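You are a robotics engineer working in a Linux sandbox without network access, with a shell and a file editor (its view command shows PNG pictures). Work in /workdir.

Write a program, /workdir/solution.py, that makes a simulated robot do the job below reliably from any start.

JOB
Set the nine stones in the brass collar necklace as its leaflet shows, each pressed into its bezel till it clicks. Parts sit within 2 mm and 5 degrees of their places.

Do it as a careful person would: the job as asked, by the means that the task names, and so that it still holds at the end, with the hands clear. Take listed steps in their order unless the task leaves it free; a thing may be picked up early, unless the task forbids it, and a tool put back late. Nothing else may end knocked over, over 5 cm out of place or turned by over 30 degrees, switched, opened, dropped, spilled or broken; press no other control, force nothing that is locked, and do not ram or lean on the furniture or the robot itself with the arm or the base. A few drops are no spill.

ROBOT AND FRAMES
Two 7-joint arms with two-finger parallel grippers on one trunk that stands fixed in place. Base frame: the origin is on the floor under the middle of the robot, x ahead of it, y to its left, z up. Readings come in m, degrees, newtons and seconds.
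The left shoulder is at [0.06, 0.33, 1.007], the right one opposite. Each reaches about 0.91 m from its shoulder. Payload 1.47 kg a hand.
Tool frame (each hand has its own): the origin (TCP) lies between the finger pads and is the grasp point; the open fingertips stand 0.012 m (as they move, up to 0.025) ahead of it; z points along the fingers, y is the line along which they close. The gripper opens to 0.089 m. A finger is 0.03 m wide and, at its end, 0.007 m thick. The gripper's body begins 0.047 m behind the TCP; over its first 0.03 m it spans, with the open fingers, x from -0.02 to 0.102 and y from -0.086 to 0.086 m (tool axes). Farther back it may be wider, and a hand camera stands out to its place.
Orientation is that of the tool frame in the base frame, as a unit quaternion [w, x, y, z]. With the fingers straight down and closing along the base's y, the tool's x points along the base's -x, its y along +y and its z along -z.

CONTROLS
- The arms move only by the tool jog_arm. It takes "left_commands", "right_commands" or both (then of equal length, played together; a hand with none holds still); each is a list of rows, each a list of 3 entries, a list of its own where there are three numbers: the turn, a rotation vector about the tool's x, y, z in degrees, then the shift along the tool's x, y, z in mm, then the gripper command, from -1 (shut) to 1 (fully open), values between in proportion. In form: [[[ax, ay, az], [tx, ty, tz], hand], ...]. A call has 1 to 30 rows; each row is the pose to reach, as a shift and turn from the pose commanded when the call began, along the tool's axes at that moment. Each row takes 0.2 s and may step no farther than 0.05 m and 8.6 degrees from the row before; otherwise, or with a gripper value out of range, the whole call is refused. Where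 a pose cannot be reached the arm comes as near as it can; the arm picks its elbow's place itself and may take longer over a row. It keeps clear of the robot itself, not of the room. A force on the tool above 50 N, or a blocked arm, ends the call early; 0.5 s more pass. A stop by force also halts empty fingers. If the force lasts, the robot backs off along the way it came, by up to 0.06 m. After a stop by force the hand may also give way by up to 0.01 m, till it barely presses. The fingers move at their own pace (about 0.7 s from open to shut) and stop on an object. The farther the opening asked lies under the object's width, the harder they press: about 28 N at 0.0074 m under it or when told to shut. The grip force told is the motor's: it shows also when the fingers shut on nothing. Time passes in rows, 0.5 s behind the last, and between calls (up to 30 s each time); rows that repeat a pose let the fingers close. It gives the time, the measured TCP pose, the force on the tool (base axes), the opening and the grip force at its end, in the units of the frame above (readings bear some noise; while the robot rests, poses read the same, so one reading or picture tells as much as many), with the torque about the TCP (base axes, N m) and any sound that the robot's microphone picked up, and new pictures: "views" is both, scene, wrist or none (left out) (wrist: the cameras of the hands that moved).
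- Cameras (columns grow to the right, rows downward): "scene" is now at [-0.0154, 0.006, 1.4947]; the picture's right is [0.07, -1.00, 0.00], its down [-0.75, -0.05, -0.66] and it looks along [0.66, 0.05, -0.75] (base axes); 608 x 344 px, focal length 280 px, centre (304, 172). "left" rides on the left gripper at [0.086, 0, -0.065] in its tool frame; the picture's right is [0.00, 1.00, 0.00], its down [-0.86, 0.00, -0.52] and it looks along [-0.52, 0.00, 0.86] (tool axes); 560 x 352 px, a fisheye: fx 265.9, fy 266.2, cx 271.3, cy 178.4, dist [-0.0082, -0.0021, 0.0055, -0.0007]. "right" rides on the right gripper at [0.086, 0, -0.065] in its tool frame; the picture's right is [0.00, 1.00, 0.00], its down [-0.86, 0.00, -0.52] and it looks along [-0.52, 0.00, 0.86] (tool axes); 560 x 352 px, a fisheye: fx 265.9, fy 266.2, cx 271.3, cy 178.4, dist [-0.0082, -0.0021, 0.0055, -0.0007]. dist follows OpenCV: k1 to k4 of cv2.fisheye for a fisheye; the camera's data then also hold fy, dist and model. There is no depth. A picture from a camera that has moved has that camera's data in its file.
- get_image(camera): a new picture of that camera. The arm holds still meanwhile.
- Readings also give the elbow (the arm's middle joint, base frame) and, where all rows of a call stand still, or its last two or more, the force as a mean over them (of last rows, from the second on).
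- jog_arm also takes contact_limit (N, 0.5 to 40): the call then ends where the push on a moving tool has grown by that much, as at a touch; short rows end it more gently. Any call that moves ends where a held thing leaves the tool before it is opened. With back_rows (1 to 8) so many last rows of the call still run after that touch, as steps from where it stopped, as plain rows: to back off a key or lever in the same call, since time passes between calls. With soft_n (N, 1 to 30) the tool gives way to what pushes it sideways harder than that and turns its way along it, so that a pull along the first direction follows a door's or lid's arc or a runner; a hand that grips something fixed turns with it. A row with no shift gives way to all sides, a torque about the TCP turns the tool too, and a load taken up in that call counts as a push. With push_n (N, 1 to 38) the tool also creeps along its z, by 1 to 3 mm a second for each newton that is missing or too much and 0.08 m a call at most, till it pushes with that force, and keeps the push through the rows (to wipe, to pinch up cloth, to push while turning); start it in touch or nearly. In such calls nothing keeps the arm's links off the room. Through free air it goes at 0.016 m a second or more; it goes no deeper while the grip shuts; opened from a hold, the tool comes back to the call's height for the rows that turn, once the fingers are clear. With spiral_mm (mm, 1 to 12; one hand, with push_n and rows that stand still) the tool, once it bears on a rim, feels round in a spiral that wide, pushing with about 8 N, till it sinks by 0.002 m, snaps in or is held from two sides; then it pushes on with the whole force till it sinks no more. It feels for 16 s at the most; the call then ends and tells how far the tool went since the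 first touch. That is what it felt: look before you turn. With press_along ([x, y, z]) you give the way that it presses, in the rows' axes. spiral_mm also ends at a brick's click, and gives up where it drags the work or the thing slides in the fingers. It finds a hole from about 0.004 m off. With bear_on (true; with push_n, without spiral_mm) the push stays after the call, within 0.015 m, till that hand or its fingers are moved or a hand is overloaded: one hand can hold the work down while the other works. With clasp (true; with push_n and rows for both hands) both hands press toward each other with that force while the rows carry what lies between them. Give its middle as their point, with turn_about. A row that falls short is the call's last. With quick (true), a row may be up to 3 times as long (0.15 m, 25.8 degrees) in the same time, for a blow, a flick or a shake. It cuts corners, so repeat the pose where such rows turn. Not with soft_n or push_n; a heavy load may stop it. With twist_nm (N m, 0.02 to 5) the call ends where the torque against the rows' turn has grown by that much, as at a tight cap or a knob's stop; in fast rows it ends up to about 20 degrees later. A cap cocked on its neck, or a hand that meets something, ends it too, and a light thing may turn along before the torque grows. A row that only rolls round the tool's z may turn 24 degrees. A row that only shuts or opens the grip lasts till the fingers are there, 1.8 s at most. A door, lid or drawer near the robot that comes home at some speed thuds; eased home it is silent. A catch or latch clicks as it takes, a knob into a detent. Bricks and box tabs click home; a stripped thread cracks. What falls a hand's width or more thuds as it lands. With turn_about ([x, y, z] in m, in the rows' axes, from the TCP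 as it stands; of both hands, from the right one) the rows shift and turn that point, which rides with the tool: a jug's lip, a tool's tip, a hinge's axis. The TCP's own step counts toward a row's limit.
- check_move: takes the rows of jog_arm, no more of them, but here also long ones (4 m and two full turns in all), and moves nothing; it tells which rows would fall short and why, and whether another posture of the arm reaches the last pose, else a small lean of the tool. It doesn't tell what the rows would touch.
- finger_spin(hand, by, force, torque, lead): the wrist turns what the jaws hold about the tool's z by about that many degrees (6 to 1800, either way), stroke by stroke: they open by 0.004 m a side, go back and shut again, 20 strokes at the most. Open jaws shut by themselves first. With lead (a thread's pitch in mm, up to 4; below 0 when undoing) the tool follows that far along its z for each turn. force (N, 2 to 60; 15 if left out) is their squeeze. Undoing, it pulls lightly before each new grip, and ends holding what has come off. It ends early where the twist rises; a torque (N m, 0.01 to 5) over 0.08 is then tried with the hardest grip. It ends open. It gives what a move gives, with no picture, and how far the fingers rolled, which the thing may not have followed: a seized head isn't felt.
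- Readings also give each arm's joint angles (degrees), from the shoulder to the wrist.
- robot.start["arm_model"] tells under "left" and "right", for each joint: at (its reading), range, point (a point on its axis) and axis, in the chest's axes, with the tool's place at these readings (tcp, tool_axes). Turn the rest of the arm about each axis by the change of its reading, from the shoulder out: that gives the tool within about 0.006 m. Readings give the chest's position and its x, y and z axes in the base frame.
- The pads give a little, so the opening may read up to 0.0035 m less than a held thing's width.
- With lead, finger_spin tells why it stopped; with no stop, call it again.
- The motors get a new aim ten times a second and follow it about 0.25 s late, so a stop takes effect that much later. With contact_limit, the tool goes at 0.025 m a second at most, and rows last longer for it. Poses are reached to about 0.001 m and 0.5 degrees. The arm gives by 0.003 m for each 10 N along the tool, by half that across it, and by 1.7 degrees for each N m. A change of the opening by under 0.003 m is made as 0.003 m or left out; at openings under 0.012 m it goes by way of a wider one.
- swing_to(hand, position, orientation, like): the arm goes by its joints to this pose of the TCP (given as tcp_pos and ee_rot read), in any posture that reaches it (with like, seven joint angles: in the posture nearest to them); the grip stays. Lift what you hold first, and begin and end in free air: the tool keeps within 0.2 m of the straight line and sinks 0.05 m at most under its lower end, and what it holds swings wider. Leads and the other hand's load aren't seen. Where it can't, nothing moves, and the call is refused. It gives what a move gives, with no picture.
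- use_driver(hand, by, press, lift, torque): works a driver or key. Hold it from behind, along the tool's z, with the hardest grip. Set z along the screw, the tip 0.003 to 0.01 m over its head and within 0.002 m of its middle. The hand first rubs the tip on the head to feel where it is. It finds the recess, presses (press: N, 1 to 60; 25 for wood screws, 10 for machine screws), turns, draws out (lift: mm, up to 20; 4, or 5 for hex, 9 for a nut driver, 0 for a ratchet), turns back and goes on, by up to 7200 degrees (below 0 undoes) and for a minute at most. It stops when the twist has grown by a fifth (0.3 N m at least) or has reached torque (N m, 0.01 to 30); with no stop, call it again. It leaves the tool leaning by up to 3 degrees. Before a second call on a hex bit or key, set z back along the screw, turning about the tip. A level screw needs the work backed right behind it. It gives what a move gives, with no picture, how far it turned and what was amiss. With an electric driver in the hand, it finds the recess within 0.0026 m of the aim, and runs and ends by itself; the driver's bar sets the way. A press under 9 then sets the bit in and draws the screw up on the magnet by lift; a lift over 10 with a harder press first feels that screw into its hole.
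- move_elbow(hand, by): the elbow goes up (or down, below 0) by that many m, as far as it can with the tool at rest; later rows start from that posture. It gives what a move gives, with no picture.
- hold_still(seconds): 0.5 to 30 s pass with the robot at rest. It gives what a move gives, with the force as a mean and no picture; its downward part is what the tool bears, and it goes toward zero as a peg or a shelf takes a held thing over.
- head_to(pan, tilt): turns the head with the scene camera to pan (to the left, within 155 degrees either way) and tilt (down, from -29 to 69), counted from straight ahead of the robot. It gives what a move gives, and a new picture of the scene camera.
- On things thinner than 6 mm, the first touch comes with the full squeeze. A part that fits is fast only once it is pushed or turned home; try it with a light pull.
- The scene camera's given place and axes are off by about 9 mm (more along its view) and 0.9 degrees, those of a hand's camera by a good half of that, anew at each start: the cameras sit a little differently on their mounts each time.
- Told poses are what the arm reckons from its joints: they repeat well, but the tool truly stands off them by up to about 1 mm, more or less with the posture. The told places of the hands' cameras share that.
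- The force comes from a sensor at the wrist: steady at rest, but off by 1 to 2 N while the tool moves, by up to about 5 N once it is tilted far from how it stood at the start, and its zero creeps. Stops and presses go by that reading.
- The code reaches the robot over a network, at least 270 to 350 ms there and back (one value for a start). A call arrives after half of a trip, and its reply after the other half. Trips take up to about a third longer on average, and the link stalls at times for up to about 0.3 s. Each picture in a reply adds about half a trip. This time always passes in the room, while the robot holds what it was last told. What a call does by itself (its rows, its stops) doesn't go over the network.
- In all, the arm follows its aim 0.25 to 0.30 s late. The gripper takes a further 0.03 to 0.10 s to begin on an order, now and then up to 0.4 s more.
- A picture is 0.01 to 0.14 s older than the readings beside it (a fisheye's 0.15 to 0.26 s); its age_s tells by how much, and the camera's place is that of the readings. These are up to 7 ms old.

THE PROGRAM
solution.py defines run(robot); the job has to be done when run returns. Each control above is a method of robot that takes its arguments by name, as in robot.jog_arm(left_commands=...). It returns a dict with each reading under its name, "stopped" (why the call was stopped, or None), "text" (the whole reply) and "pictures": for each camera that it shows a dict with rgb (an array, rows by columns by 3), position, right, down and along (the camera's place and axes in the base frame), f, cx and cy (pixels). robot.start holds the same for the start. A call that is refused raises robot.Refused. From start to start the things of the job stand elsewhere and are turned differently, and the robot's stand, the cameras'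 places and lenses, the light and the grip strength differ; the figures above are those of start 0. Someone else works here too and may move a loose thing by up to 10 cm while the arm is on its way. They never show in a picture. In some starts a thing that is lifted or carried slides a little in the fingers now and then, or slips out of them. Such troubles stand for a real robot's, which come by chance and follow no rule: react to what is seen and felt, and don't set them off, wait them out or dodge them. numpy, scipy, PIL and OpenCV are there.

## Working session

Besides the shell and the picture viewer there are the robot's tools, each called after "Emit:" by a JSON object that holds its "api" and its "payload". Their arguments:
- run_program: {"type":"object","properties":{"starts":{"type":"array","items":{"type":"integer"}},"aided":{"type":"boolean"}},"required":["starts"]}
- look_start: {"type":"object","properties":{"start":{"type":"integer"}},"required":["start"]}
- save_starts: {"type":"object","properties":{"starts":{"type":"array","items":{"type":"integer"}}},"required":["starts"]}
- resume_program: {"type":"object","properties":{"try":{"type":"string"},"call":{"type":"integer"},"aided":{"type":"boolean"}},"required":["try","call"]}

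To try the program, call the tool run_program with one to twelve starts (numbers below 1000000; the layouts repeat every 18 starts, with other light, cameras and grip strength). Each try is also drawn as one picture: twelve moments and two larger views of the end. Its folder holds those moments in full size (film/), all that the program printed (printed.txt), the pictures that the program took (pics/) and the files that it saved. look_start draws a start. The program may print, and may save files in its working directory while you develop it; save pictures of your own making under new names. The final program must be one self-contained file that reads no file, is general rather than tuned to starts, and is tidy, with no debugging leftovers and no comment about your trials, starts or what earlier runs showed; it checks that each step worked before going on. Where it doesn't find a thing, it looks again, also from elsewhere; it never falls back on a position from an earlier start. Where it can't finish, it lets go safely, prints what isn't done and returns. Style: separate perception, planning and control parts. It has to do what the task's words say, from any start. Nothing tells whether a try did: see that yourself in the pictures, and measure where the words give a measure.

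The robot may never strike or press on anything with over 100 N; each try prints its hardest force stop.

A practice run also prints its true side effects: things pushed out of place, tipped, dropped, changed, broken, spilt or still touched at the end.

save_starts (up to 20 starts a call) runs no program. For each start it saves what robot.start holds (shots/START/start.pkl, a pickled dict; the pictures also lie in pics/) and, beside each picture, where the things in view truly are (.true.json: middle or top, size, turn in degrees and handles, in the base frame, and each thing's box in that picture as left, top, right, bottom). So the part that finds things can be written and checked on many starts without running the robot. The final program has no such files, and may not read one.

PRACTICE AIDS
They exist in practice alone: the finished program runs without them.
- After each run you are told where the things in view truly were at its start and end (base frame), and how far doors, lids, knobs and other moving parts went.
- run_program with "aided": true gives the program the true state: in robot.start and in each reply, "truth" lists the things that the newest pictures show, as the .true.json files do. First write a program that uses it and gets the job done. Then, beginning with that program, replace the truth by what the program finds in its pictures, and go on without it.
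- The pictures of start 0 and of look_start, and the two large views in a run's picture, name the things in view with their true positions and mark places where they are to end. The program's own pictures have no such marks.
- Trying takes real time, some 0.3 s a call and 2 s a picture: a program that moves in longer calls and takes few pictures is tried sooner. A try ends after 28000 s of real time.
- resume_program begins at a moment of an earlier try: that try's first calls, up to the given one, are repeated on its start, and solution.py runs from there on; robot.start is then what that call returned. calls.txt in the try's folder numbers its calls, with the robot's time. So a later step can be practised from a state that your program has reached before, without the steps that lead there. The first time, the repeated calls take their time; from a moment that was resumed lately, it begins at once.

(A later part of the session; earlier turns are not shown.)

```bash
cd /workdir && ls && wc -l src/*.py dev/trace.py && cat src/a_head.py src/b_things.py
```

```text
__pycache__
build.sh
dev
pics
runs
shots
solution.py
src
start0
   75 src/a_head.py
  138 src/b_things.py
  205 src/c_vision.py
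   84 src/d1_table.py
   69 src/d2_survey.py
  202 src/d3_stone.py
  235 src/e_plan.py
  223 src/f_grasp.py
  130 src/g_control.py
  366 src/h_job.py
   84 dev/trace.py
 1811 total
"""Set the nine stones in the brass collar necklace, in the order of its leaflet.

Parts: knowledge of the things, perception, planning, control, and the job itself.
Lengths are in metres and angles in degrees, unless a name says otherwise.
"""
from dataclasses import dataclass
from itertools import combinations, product

import cv2
import numpy as np
from scipy import ndimage
from scipy.spatial.transform import Rotation

MM = 0.001
UP = np.array([0.0, 0.0, 1.0])


def rot_z(angle):
    return Rotation.from_euler("z", angle, degrees=True).as_matrix()


def rot_y(angle):
    return Rotation.from_euler("y", angle, degrees=True).as_matrix()


def rot_vec(radians):
    return Rotation.from_rotvec(radians).as_matrix()


def unit(v):
    return v / (np.linalg.norm(v, axis=-1, keepdims=True) + 1e-12)


def wrap(angle, period=360.0):
    return (angle + period / 2) % period - period / 2


def heading(v):
    return np.degrees(np.arctan2(v[1], v[0]))


@dataclass
class Pose:
    """A frame in the base frame: its origin and, as columns, its axes."""
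    origin: np.ndarray
    axes: np.ndarray

    def place(self, points):
        return np.asarray(points) @ self.axes.T + self.origin

    def local(self, points):
        return (np.asarray(points) - self.origin) @ self.axes

    def times(self, other):
        return Pose(self.place(other.origin), self.axes @ other.axes)

    def inverse(self):
        return Pose(-self.origin @ self.axes, self.axes.T)

    def nudged(self, step):
        """Shifted by step[:3] and turned about its origin by step[3:6] (radians), in base axes."""
        return Pose(self.origin + step[:3], rot_vec(step[3:6]) @ self.axes)

    def shifted(self, shift):
        return Pose(self.origin + shift, self.axes)

    @property
    def yaw(self):
        return heading(self.axes[:, 1]) - 90.0

    @property
    def tilt(self):
        return np.degrees(np.arccos(np.clip(self.axes[2, 2], -1, 1)))


# ======================================================================================
# The things: sizes and shapes
# ======================================================================================

TABLE_Z = 0.740
BOARD_HEIGHT = 6 * MM
PLATE_HEIGHT = 32 * MM          # top of the collar's plate over the table

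# The collar's frame lies in the top of the plate, at the middle of its arc; y points to the opening.
ARC_RADIUS = 97.5 * MM
ARC_END = 101.0
PLATE_THICKNESS = 0.2 * MM
PAD_DEPTH = 1.5 * MM            # the dark pad under the plate's top
RIM_HEIGHT = 4.5 * MM
PROUD = 1 * MM                  # a stone in its bezel stands this much higher till it clicks
BLOCK_CENTRE = np.array([0.0, -39.4 * MM])
BLOCK_HALF = np.array([135 * MM, 87.5 * MM])


def block_middle(collar):
    return collar.place(np.append(BLOCK_CENTRE, 0))


def over_block(collar, points, margin=0.0):
    return np.all(abs(collar.local(points)[..., :2] - BLOCK_CENTRE) < BLOCK_HALF + margin, -1)


def plate_half_width(angle):
    return (16.2 + 6.5 * np.exp(-(angle / 17.2) ** 2)) * MM


def on_arc(angle, radius=ARC_RADIUS):
    a = np.radians(angle)
    return np.stack([radius * np.sin(a), -radius * np.cos(a), np.zeros_like(a * radius)], -1)


def on_plate(collar, points, margin=0.0):
    x, y, _ = np.moveaxis(collar.local(points), -1, 0)
    angle = np.degrees(np.arctan2(x, -y))
    return (abs(np.hypot(x, y) - ARC_RADIUS) < plate_half_width(angle) + margin) & (abs(angle) < ARC_END + 5)


def on_open_pad(collar, place):
    return bool(over_block(collar, place, -15 * MM) and not on_plate(collar, place, 15 * MM))


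def resting_levels(collar, place):
    """The heights of the surfaces that a stone can lie on at this place."""
    if on_open_pad(collar, place):
        return [collar.origin[2] - PAD_DEPTH]
    if over_block(collar, place):
        return [collar.origin[2] + z for z in (-PAD_DEPTH, PROUD, RIM_HEIGHT)]
    return [TABLE_Z, TABLE_Z + BOARD_HEIGHT]


def plate_outline():
    """Points round the plate's edge and their outward normals."""
    angles = np.arange(-98.0, 98.1, 2.0)
    points, normals = [], []
    for side in (1, -1):
        here, ahead = (on_arc(a, ARC_RADIUS + side * plate_half_width(a)) for a in (angles, angles + 0.01))
        points.append(here)
        normals.append(side * np.cross(unit(ahead - here), UP))
        radii = ARC_RADIUS + np.linspace(-13, 13, 9) * MM
        points.append(on_arc(np.full(9, side * ARC_END), radii))
        normals.append(np.tile(unit(on_arc(side * (ARC_END + 90.0))), (9, 1)))
    return np.vstack(points), np.vstack(normals)


STONE_HEIGHT = 15 * MM
STONE_WALL = 9 * MM             # straight wall over the flat base; the dome sits on it
# Height over the base and width, as a part of the whole, of the rings that make up a stone.
STONE_RINGS = [(0.0, 0.92), (1.0, 1.0), (9.0, 1.0), (10.3, 0.976), (11.5, 0.91), (12.5, 0.815),
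               (13.4, 0.68), (14.2, 0.5), (14.8, 0.26), (15.0, 0.05)]


@dataclass(eq=False)
class Kind:
    """A kind of stone. Its frame lies in the middle of its box, z toward the dome, y along its length."""
    name: str
    half: tuple                 # half width and half length
    cut: str
    bezel_angles: tuple         # where its bezels lie on the arc

    def __post_init__(self):
        a, b = self.half
        if self.cut == "square":
            short = a - 2 * MM
            girdle = np.array([[sx * x, sy * y] for sx in (1, -1) for sy in (1, -1)
                               for x, y in ((a, short), (short, a))])
        else:
            t = np.radians(np.arange(0, 360, 10))
            girdle = np.c_[a * np.cos(t), b * np.sin(t)]
        self.points = np.vstack([np.c_[girdle * scale, np.full(len(girdle), z * MM - STONE_HEIGHT / 2)]
                                 for z, scale in STONE_RINGS])
        self.symmetry = {"round": None, "oval": 180.0, "square": 90.0}[self.cut]

    def extent(self, direction):
        """How far the stone reaches from its middle along directions given in its own axes."""
        return (np.asarray(direction) @ self.points.T).max(-1)


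# In the order of the leaflet's steps.
KINDS = [Kind("purple", (13.5 * MM, 18.8 * MM), "oval", (0.0,)),
         Kind("pink", (11.2 * MM, 11.2 * MM), "round", (24.57, -24.57)),
         Kind("green", (9.0 * MM, 13.5 * MM), "oval", (46.14, -46.14)),
         Kind("white", (11.2 * MM, 11.2 * MM), "round", (67.2, -67.2)),
         Kind("red", (9.0 * MM, 9.0 * MM), "square", (89.8, -89.8))]
KIND = {kind.name: kind for kind in KINDS}


@dataclass
class Stone:
    kind: Kind
    pose: Pose
    flat: bool = False          # it lies on its base, on a level surface

    def reach(self, direction):
        return self.kind.extent(direction @ self.pose.axes)

    def width(self, direction):
        return self.reach(direction) + self.reach(-direction)

    @property
    def lowest(self):
        return self.pose.origin[2] - self.reach(-UP)


def seat(collar, angle):
    """The pose of a stone that is set in the bezel at this angle."""
    return Pose(collar.place(on_arc(angle) + UP * STONE_HEIGHT / 2), rot_z(collar.yaw))


LEAFLET_WIDTH = 0.42
LEAFLET_HEIGHT = 0.265
LEAFLET_LEAN = 30.0
```

```bash
cd /workdir && cat src/e_plan.py src/f_grasp.py
```

```text
# ======================================================================================
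# Planning
# ======================================================================================

DOWN = np.diag([-1.0, 1.0, -1.0])
TIP = 25 * MM                   # nearly shut fingertips ahead of the TCP
FULL_OPENING = 88.8 * MM
FINGER_HALF = 15 * MM
CAMERA_PLACE = np.array([0.086, 0.0, -0.065])
CAMERA_ALONG = np.array([-0.518, 0.0, 0.856])
SHOULDER = {"left": np.array([0.06, 0.33, 1.007]), "right": np.array([0.06, -0.33, 1.007])}
HANDED = {"left": 1, "right": -1}
UPPER_ARM, FOREARM, WRIST_OFFSET, HAND_LENGTH = 0.2977, 0.3512, 0.076, 0.247
FOREARM_CRANK = np.radians(12.8)
LONGEST_STRETCH, EASY_STRETCH, SHORTEST_STRETCH = 0.640, 0.615, 0.20


@dataclass
class Stance:
    """A pose of the hand with its closing line level. A positive lean lifts the camera's side."""
    tip: np.ndarray
    yaw: float
    lean: float = 0.0

    @property
    def axes(self):
        return rot_z(self.yaw) @ rot_y(self.lean) @ DOWN

    @property
    def tool(self):
        axes = self.axes
        return Pose(self.tip - TIP * axes[:, 2], axes)

    def shifted(self, shift):
        return Stance(self.tip + shift, self.yaw, self.lean)

    def at_least(self, z):
        return self.shifted(max(z - self.tip[2], 0.0) * UP)

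    def toward(self, other, part):
        return Stance(self.tip + part * (other.tip - self.tip), self.yaw + part * (other.yaw - self.yaw),
                      self.lean + part * (other.lean - self.lean))


def stance_of(tool):
    yaw = heading(tool.axes[:, 1]) - 90.0
    along = rot_z(-yaw) @ tool.axes[:, 2]
    return Stance(tool.place([0, 0, TIP]), yaw, np.degrees(np.arctan2(-along[0], -along[2])))


def looking_at(target, distance, yaw, lean):
    axes = Stance(target, yaw, lean).axes
    return Stance(target - axes @ (CAMERA_ALONG * distance + CAMERA_PLACE - [0, 0, TIP]), yaw, lean)


# ---------------------------------------------------------------------------- reach

def posture(side, stance):
    """With the elbow up: the shoulder-to-wrist distance, the wrist's bend and the last joint's angle."""
    tool = stance.tool
    x, _, z = tool.axes.T
    flange = tool.origin - HAND_LENGTH * z - SHOULDER[side]
    forearm = unit(flange)
    for _ in range(8):
        outward = unit(forearm - (forearm @ z) * z)
        wrist = flange - WRIST_OFFSET * outward
        stretch = np.linalg.norm(wrist)
        cosine = (FOREARM ** 2 + stretch ** 2 - UPPER_ARM ** 2) / (2 * FOREARM * stretch)
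        slope = np.arcsin(wrist[2] / stretch) - np.arccos(np.clip(cosine, -1, 1)) - FOREARM_CRANK
        forearm = unit(forearm + np.append(unit(wrist[:2]) * np.cos(slope), np.sin(slope)))
    roll = np.degrees(np.arctan2(np.cross(x, outward) @ z, x @ outward))
    return stretch, np.degrees(np.arccos(forearm @ z)), HANDED[side] * roll


def strain(side, stance):
    """0 for an easy stance, more near the arm's limits, infinite beyond them."""
    stretch, bend, roll = posture(side, stance)
    if not SHORTEST_STRETCH < stretch < LONGEST_STRETCH or bend < 22 or abs(roll) > 160:
        return np.inf
    return (max(stretch - EASY_STRETCH, 0) / 0.02) ** 2 + (max(abs(roll) - 120, 0) / 40) ** 2 \
        + (max(35 - bend, 0) / 13) ** 2


# ---------------------------------------------------------------------------- clearance

def finger_reach(opening):
    """How far the fingertips, which swing on links, stand ahead of the TCP."""
    return np.sqrt((55 * MM) ** 2 - (opening / 2 - 8.9 * MM) ** 2) - 30 * MM


def hand_boxes(opening):
    """Low and high corners of boxes, in the tool frame, that hold the hand."""
    gap = opening / 2 / MM
    tip = finger_reach(opening) / MM
    boxes = [[(-38, -62, -160), (38, 62, -47)], [(-62, -20, -125), (-38, 20, -75)],
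             [(38, -20, -120), (104, 20, -50)], [(-50, -50, -300), (50, 50, -160)]]
    for width, thickness, low, high in ((15, 7, -25, 0), (12, 13, -45, -11), (16, 28, -60, -42), (16, 48, -95, -55)):
        boxes.append([(-width, gap, tip + low), (width, gap + thickness, tip + high)])
        boxes.append([(-width, -gap - thickness, tip + low), (width, -gap, tip + high)])
    return np.array(boxes, float) * MM


def box_corners(boxes):
    choice = np.array([[i, j, k] for i in (0, 1) for j in (0, 1) for k in (0, 1)])
    return boxes[:, choice, np.arange(3)]


def distance_to(boxes, points):
    outside = np.maximum(np.maximum(boxes[:, 0] - points[:, None], points[:, None] - boxes[:, 1]), 0)
    return np.sqrt((outside ** 2).sum(-1).min(-1))


def clearance(stance, opening, obstacles, parts=slice(None)):
    """The least distance (45 mm at most) between the hand and the obstacle points; 0 where one is in it."""
    points = stance.tool.local(obstacles)
    points = points[(abs(points[:, :2]).max(1) < 0.15) & (points[:, 2] < 0.07)]
    return distance_to(hand_boxes(opening)[parts], points).min(initial=45 * MM)


def leaflet_points(leaflet):
    """Points on the leaflet's face; its frame lies in the middle of its foot, x pointing away."""
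    y, z = np.meshgrid(np.linspace(-0.52, 0.52, 31) * LEAFLET_WIDTH, np.linspace(0, LEAFLET_HEIGHT, 19))
    return leaflet.place(np.c_[z.ravel() * np.tan(np.radians(LEAFLET_LEAN)), y.ravel(), z.ravel()])


# ---------------------------------------------------------------------------- routes

def between(start, end, step=0.04, turn=8.0):
    """Stances from after `start` to `end`, none farther from the last than one row may go."""
    angle = np.hypot(end.yaw - start.yaw, end.lean - start.lean)
    count = int(max(1, np.ceil(np.linalg.norm(end.tip - start.tip) / step), np.ceil(angle / turn)))
    return [start.toward(end, k / count) for k in range(1, count + 1)]


def unwound(side, start, roll, goal):
    """The goal with its yaw counted on from the start the way round that the last joint allows."""
    swing = heading(goal.tip - SHOULDER[side]) - heading(start.tip - SHOULDER[side])
    turn = HANDED[side] * (posture(side, goal)[2] - roll) + swing
    return Stance(goal.tip, start.yaw + turn + wrap(goal.yaw - start.yaw - turn), goal.lean)


def route(side, start, goal, travel_z, opening, obstacles):
    """Stances that lead up, across and down; across nearer to the shoulder where it is tight."""
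    def high(stance):
        return stance.at_least(travel_z + FINGER_HALF * abs(np.sin(np.radians(stance.lean))))

    def drawn_in(stance, by):
        offset = (stance.tip - SHOULDER[side]) * [1, 1, 0]
        by = np.clip(np.linalg.norm(offset) - 0.42, 0, by)
        return stance.shifted(-unit(offset) * by + UP * by * 0.2)

    first, last = high(start), high(goal)
    best = (-np.inf, None)
    for by in (0.0, 0.04, 0.08, 0.13, 0.2):
        corners = [first, drawn_in(first, by), drawn_in(last, by), last] if by else [first, last]
        across = [s for a, b in zip(corners, corners[1:]) for s in between(a, b)]
        room = [min(clearance(s, opening, obstacles) - 0.012, LONGEST_STRETCH - posture(side, s)[0])
                for s in [first] + across]
        score = min(room) - min(room[0], room[-1], 0.0)
        if score > best[0]:
            best = (score, across)
        if score > -1 * MM:
            break
    rise = between(start, first, 0.025) if first.tip[2] > start.tip[2] + MM else []
    sink = between(last, goal, 0.025) if last.tip[2] > goal.tip[2] else []
    return rise + ([first] if rise else []) + best[1] + ([last] if sink else []) + sink


# ---------------------------------------------------------------------------- where to look from

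def parking(side):
    return Stance(np.array([0.36, 0.47 * HANDED[side], 0.97]), 75.0 * HANDED[side])


def best_stances(side, make, yaws, leans, obstacles, opening=FULL_OPENING, price=lambda yaw, lean: 0.0):
    """Of the stances make(yaw, lean), the set that is easiest to reach and clear of the obstacles."""
    best = (np.inf, None)
    for lean in leans:
        for yaw in yaws:
            stances = make(yaw, lean)
            cost = price(yaw, lean)
            for stance in stances:
                cost += strain(side, stance) if cost < best[0] else 0
            if cost < best[0]:
                room = min(clearance(stance, opening, obstacles) for stance in stances)
                cost += np.inf if room < 8 * MM else (max(0.02 - room, 0) / 0.01) ** 2
                best = min(best, (cost, stances), key=lambda option: option[0])
    return best[1]


def view_near(side, target, distance, yaw, lean, obstacles):
    """A stance that looks at the target, as nearly from the way asked as can be."""
    def make(y, l):
        aim = looking_at(target, distance, y, l)
        offset = (aim.tip - SHOULDER[side]) * [1, 1, 0]
        excess = np.clip(posture(side, aim)[0] - EASY_STRETCH, 0, 0.12)
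        return [aim.shifted(-unit(offset) * excess)]

    found = best_stances(side, make, yaw + np.array([0, 15, -15, 30, -30, 50, -50, 75, -75]),
                         lean + np.array([0, -10, 10]), obstacles,
                         price=lambda y, l: ((y - yaw) / 30) ** 2 + ((l - lean) / 12) ** 2)
    return found[0] if found else None


def sees(stance, place, opening, radius=22 * MM):
    """Whether a ball at this place lies well inside the picture and clear of the fingers."""
    ray = stance.tool.local(place) - CAMERA_PLACE
    depth, sideways, downward = ray @ CAMERA_ALONG, ray[1], ray @ np.cross(CAMERA_ALONG, [0, 1, 0])
    if abs(np.degrees(np.arctan2(downward, np.hypot(depth, sideways)))) > 24 or abs(sideways) > depth:
        return False
    parts = np.linspace(0.3, 1.0, 12)
    return bool(np.all(distance_to(hand_boxes(opening)[4:], CAMERA_PLACE + parts[:, None] * ray) > parts * radius))


def stone_views(side, place, yaw_now, obstacles):
    """Three stances, turned alike, that see a stone from well different sides."""
    shifts = np.array([(x, y, 0) for x in (-45, -15, 20, 55) for y in (-95, -55, 0, 55, 95)]) * MM
    turns = sorted(product(np.arange(0.0, 360.0, 24.0), (0.0, -12.0, 12.0)),
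                   key=lambda turn: abs(wrap(turn[0] - yaw_now)) + 5 * abs(turn[1]))
    above = np.append(place[:2], max(place[2] + 34 * MM, TABLE_Z + PLATE_HEIGHT + STONE_HEIGHT + 5 * MM))
    best = (0.0, None)
    for yaw, lean in turns:
        options = [Stance(above + rot_z(yaw) @ shift + UP * 0.4 * abs(lean) * MM, yaw, lean) for shift in shifts]
        options = [s for s in options if sees(s, place, FULL_OPENING) and strain(side, s) < 1.3
                   and clearance(s, FULL_OPENING, obstacles) > 10 * MM]
        rays = [unit(s.tool.place(CAMERA_PLACE) - place) for s in options]
        for trio in combinations(range(len(options)), 3):
            spread = abs(np.linalg.det([rays[i] for i in trio]))
            if spread > best[0]:
                best = (spread, [options[i] for i in trio])
        if best[0] > 0.55:
            break
    return best[1] and sorted(best[1], key=lambda s: s.tip @ s.axes[:, 1])


# ---------------------------------------------------------------------------- grips

GRIP_HEIGHT = 4.8 * MM          # lower edge of the fingers over a flat stone's base: clear of the rim
CORNER = 5 * MM                 # leaning fingers hold a stone this near to their low corner
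PLAY = 10 * MM                  # the fingers come down this much wider than the stone
RELEASE_PLAY = 5 * MM
LEVEL_LEANS = (0, 6, -6, 12, -12, 18, -18, 24, -24, 30)
ALL_LEANS = np.arange(-24, 55, 6)
PAD_SPOTS = np.array([(0, -25, 0), (35, -10, 0), (-35, -10, 0), (0, 15, 0)]) * MM


@dataclass
class Carry:
    """How a hand takes a stone, and at what lean it puts it down: in a bezel, or else on the pad."""
    cost: float
    side: str
    pick: Stance
    put: Stance
    into_bezel: bool


def block_points(collar):
    x, y = np.meshgrid(np.linspace(-1, 1, 28), np.linspace(-1, 1, 19))
    top = np.c_[np.c_[x.ravel(), y.ravel()] * BLOCK_HALF + BLOCK_CENTRE, np.zeros(x.size)]
    edge = top[np.maximum(abs(x), abs(y)).ravel() == 1]
    return collar.place(np.vstack([top, edge - UP * 10 * MM, edge - UP * 20 * MM]))


def sighting_points(sighting):
    """Points round a stone whose turn is not known."""
    ring = unit(on_arc(np.arange(0.0, 360.0, 30.0))) * max(sighting.kind.half)
    return sighting.place + np.vstack([ring, 0.7 * ring + UP * 7 * MM, [UP * 9 * MM]])


def without_floor(obstacles, place, floor_z):
    """The obstacles less the bit of surface that the fingers are meant to come down to."""
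    near = np.linalg.norm(obstacles[:, :2] - place[:2], axis=1) < 40 * MM
    return obstacles[~(near & (obstacles[:, 2] < floor_z + 3 * MM))]


def awkwardness(side, stance, opening, obstacles):
    """The cost of working in a stance; infinite where it is out of reach or the hand does not fit."""
    cost = max(strain(side, stance), strain(side, stance.shifted(UP * 50 * MM)))
    if not np.isfinite(cost):
        return cost
    body = clearance(stance, opening, obstacles, slice(0, 4))
    fingers = clearance(stance, opening, obstacles, slice(4, None))
    if body < 6 * MM or fingers < 1 * MM:
        return np.inf
    return cost + (max(18 * MM - body, 0) / (7 * MM)) ** 2 + (max(6 * MM - fingers, 0) / (3 * MM)) ** 2


def flat_grip(stone, yaw, lean):
    """The stance that holds a flat stone by its wall."""
    axes = Stance(stone.pose.origin, yaw, lean).axes
    height = GRIP_HEIGHT + CORNER * abs(np.tan(np.radians(lean))) - STONE_HEIGHT / 2
    return Stance(stone.pose.origin + UP * height + axes[:, 0] * np.sign(lean) * (FINGER_HALF - CORNER)
                  + axes[:, 2] * (TIP - finger_reach(stone.width(axes[:, 1]))), yaw, lean)


def bringing(held, place, yaw, lean):
    """The stance that brings a held stone (its pose in the tool frame) to a place."""
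    probe = Stance(np.zeros(3), yaw, lean)
    return probe.shifted(place - probe.tool.place(held.origin))


def setting_stances(kind, held, lean, target):
    """The stances that bring a held, level stone onto its seat, for each way round that it fits."""
    own_yaw = Stance(np.zeros(3), 0.0, lean).tool.times(held).yaw
    return [bringing(held, target.origin, target.yaw - own_yaw + spin, lean)
            for spin in np.arange(0.0, 360.0, kind.symmetry or 15.0)]


def best_setting(side, kind, held, lean, seats, obstacles):
    """Cost, stance and bezel angle of the easiest way to set a held stone. seats: angle to pose."""
    opening = Stone(kind, held).width(np.array([0.0, 1.0, 0.0])) + RELEASE_PLAY
    best = (np.inf, None, None)
    for angle, target in seats.items():
        nearby = without_floor(obstacles, target.origin, target.origin[2] - STONE_HEIGHT / 2)
        farther = HANDED[side] * (np.mean([pose.origin[1] for pose in seats.values()]) - target.origin[1])
        for stance in setting_stances(kind, held, lean, target):
            cost = 1.5 * (farther > 0) + awkwardness(side, stance, opening, nearby)
            if cost < best[0]:
                best = (cost, stance, angle)
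    return best


def plan_setting(side, stone, seats, obstacles):
    """The best carry of a flat stone straight into a bezel, or None."""
    kind = stone.kind
    nearby = without_floor(obstacles, stone.pose.origin, stone.lowest + PAD_DEPTH)
    if kind.cut == "oval":
        ways = [(0.0, (90.0, 270.0)), (4.0, (0.0, 180.0))]          # across its width, or else its length
    else:
        ways = [(0.0, np.arange(0.0, 360.0, kind.symmetry or 15.0))]
    best = None
    for price, turns, lean in sorted(((price + (lean / 12) ** 2, turns, lean) for price, turns in ways
                                      for lean in LEVEL_LEANS), key=lambda way: way[0]):
        if best and price >= best.cost:
            break
        picks = [flat_grip(stone, stone.pose.yaw + turn, lean) for turn in turns]
        costs = [awkwardness(side, pick, stone.width(pick.axes[:, 1]) + PLAY, nearby) for pick in picks]
        if np.isfinite(min(costs)):
            pick = picks[np.argmin(costs)]
            cost, put, _ = best_setting(side, kind, pick.tool.inverse().times(stone.pose), lean, seats, obstacles)
            if price + min(costs) + cost < (best.cost if best else np.inf):
                best = Carry(price + min(costs) + cost, side, pick, put, True)
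    return best


def grip_price(stone, closing):
    """How far closing along this line is from a stable grip on the stone's wall."""
    x, y, z = closing @ stone.pose.axes
    angle = np.arctan2(y, x)
    price = (np.degrees(np.arcsin(abs(z))) / 9) ** 2
    if stone.kind.cut != "round":
        price += 1.5 * np.sin(2 * angle) ** 2
    return price + 0.7 * (stone.kind.cut == "oval") * np.sin(angle) ** 2


def landing_price(before, after):
    """How well a stone comes on by being let go of like this: onto its base, or from its dome onto its side."""
    tilt = after.pose.tilt
    if before.pose.tilt < 50:
        return (tilt / 12) ** 2 if tilt < 32 else np.inf
    if tilt < 40:
        return (tilt / 25) ** 2
    if before.pose.tilt > 120 and 74 < tilt < 98:
        return 3 + ((tilt - 86) / 10) ** 2 + (after.reach(-UP) - after.kind.half[0]) / MM
    return 40.0 if abs(tilt - before.pose.tilt) < 2 else np.inf


def slanted_grip(stone, turned, yaw, pick_lean, put_lean, floor_z):
    """Price and stance of a grip on the wall that keeps the fingers' corners off the floor at both leans."""
    wall = np.array([0.0, 0.0, 5 * MM - STONE_HEIGHT / 2])
    axes = Stance(wall, yaw, pick_lean).axes
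    along = np.linspace(-11, 11, 12) * MM
    depth = np.full(len(along), 4.5 * MM)
    for height, lean in ((stone.pose.place(wall)[2] - floor_z, pick_lean),
                         (turned.pose.place(wall)[2] - turned.lowest, put_lean)):
        sine, cosine = np.sin(np.radians(lean)), np.cos(np.radians(lean))
        depth = np.minimum(depth, (height - FINGER_HALF * abs(sine) - along * sine) / cosine)
    hold = np.minimum(depth + 3 * MM * abs(stone.pose.axes[:, 2] @ axes[:, 2]), FINGER_HALF - abs(along))
    best = np.argmax(hold - 0.02 * abs(along))
    if hold[best] < 2.5 * MM:
        return np.inf, None
    closing = axes[:, 1]
    middle = stone.pose.place(wall)
    middle += closing * ((stone.pose.origin - middle) @ closing + (stone.reach(closing) - stone.reach(-closing)) / 2)
    tip = middle - axes[:, 0] * along[best] + axes[:, 2] * (depth[best] + TIP - finger_reach(stone.width(closing)))
    return (max(6 * MM - hold[best], 0) / (2 * MM)) ** 2, Stance(tip, yaw, pick_lean)


def best_laying(side, kind, held, lean, spot, collar, obstacles):
    """Cost and stance for laying a held stone on the pad, turned so that it is easy to go on from there."""
    stone = Stone(kind, Stance(spot, 0.0, lean).tool.times(held))
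    place = spot + UP * stone.reach(-UP)
    opening = stone.width(np.array([0.0, 1.0, 0.0])) + PLAY
    nearby = without_floor(obstacles, spot, spot[2] + PAD_DEPTH)
    best = (np.inf, None)
    for yaw in np.arange(0.0, 360.0, 15.0):
        stance = bringing(held, place, yaw, lean)
        if stone.pose.tilt > 50:
            cost = min(strain(side, Stance(stance.tip, yaw, -12.0)), 5)
        else:
            cost = (wrap(stone.pose.yaw + yaw - collar.yaw, kind.symmetry) / 60) ** 2 if kind.symmetry else 0.0
        if cost < best[0]:
            best = min(best, (cost + awkwardness(side, stance, opening, nearby), stance), key=lambda option: option[0])
    return best


def plan_relaying(side, stone, spot, collar, obstacles):
    """The best carry onto the pad, which brings the stone nearer to lying flat, or None."""
    if on_open_pad(collar, stone.pose.origin):
        floor_z = collar.origin[2] - PAD_DEPTH + 1 * MM
    elif over_block(collar, stone.pose.origin):
        floor_z = collar.origin[2] + RIM_HEIGHT + 0.5 * MM
    else:
        floor_z = TABLE_Z + BOARD_HEIGHT + 1.2 * MM
    options = []
    for yaw in stone.pose.yaw + np.arange(0.0, 360.0, 10.0):
        for_grip = grip_price(stone, rot_z(yaw)[:, 1])
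        for turn in (0,) if stone.flat else np.arange(-78, 79, 6):
            turned = Stone(stone.kind, Pose(stone.pose.origin, rot_y(turn) @ rot_z(-yaw) @ stone.pose.axes))
            price = for_grip + landing_price(stone, turned)
            options += [(price + (lean / 20) ** 2 + ((lean + turn) / 40) ** 2, yaw, lean, turn, turned)
                        for lean in ALL_LEANS if lean + turn in ALL_LEANS and price < 60]
    nearby = without_floor(obstacles, stone.pose.origin, floor_z)
    best, layings = None, {}
    for price, yaw, lean, turn, turned in sorted(options, key=lambda option: option[0]):
        if best and price >= best.cost:
            break
        extra, pick = (0.0, flat_grip(stone, yaw, lean)) if stone.flat and -24 <= lean <= 30 else \
            slanted_grip(stone, turned, yaw, lean, lean + turn, floor_z)
        if pick is None or layings.get(lean + turn, (0.0,))[0] == np.inf:
            continue
        price += extra + awkwardness(side, pick, stone.width(pick.axes[:, 1]) + PLAY, nearby)
        if price < (best.cost if best else np.inf):
            held = pick.tool.inverse().times(stone.pose)
            layings[lean + turn] = cost, put = best_laying(side, stone.kind, held, lean + turn, spot, collar, obstacles)
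            if price + cost < (best.cost if best else np.inf):
                best = Carry(price + cost, side, pick, put, False)
    return best


def pressing(target, yaw, lean):
    """The stance in which the shut fingertips, or their lowest edge, touch the top of a stone on its seat."""
    top = Stance(target.origin + UP * (STONE_HEIGHT / 2 + PROUD), yaw, lean)
    return top.shifted(top.axes[:, 0] * np.sign(lean) * (FINGER_HALF - 1.5 * MM) + top.axes[:, 2] * (TIP - finger_reach(0.0))
                       + UP * 1.5 * MM * abs(np.sin(np.radians(lean))))


def best_pressing(side, target, yaw_now, obstacles):
    nearby = obstacles[obstacles[:, 2] > target.origin[2] + STONE_HEIGHT]
    best = (np.inf, None)
    for price, turn, lean in sorted(((turn / 120) ** 2 + (lean / 12) ** 2, turn, lean)
                                    for turn in range(-180, 180, 20) for lean in LEVEL_LEANS):
        if price < best[0]:
            stance = pressing(target, yaw_now + turn, lean)
            best = min(best, (price + awkwardness(side, stance, 0.0, nearby), stance), key=lambda option: option[0])
    return best[1]
```

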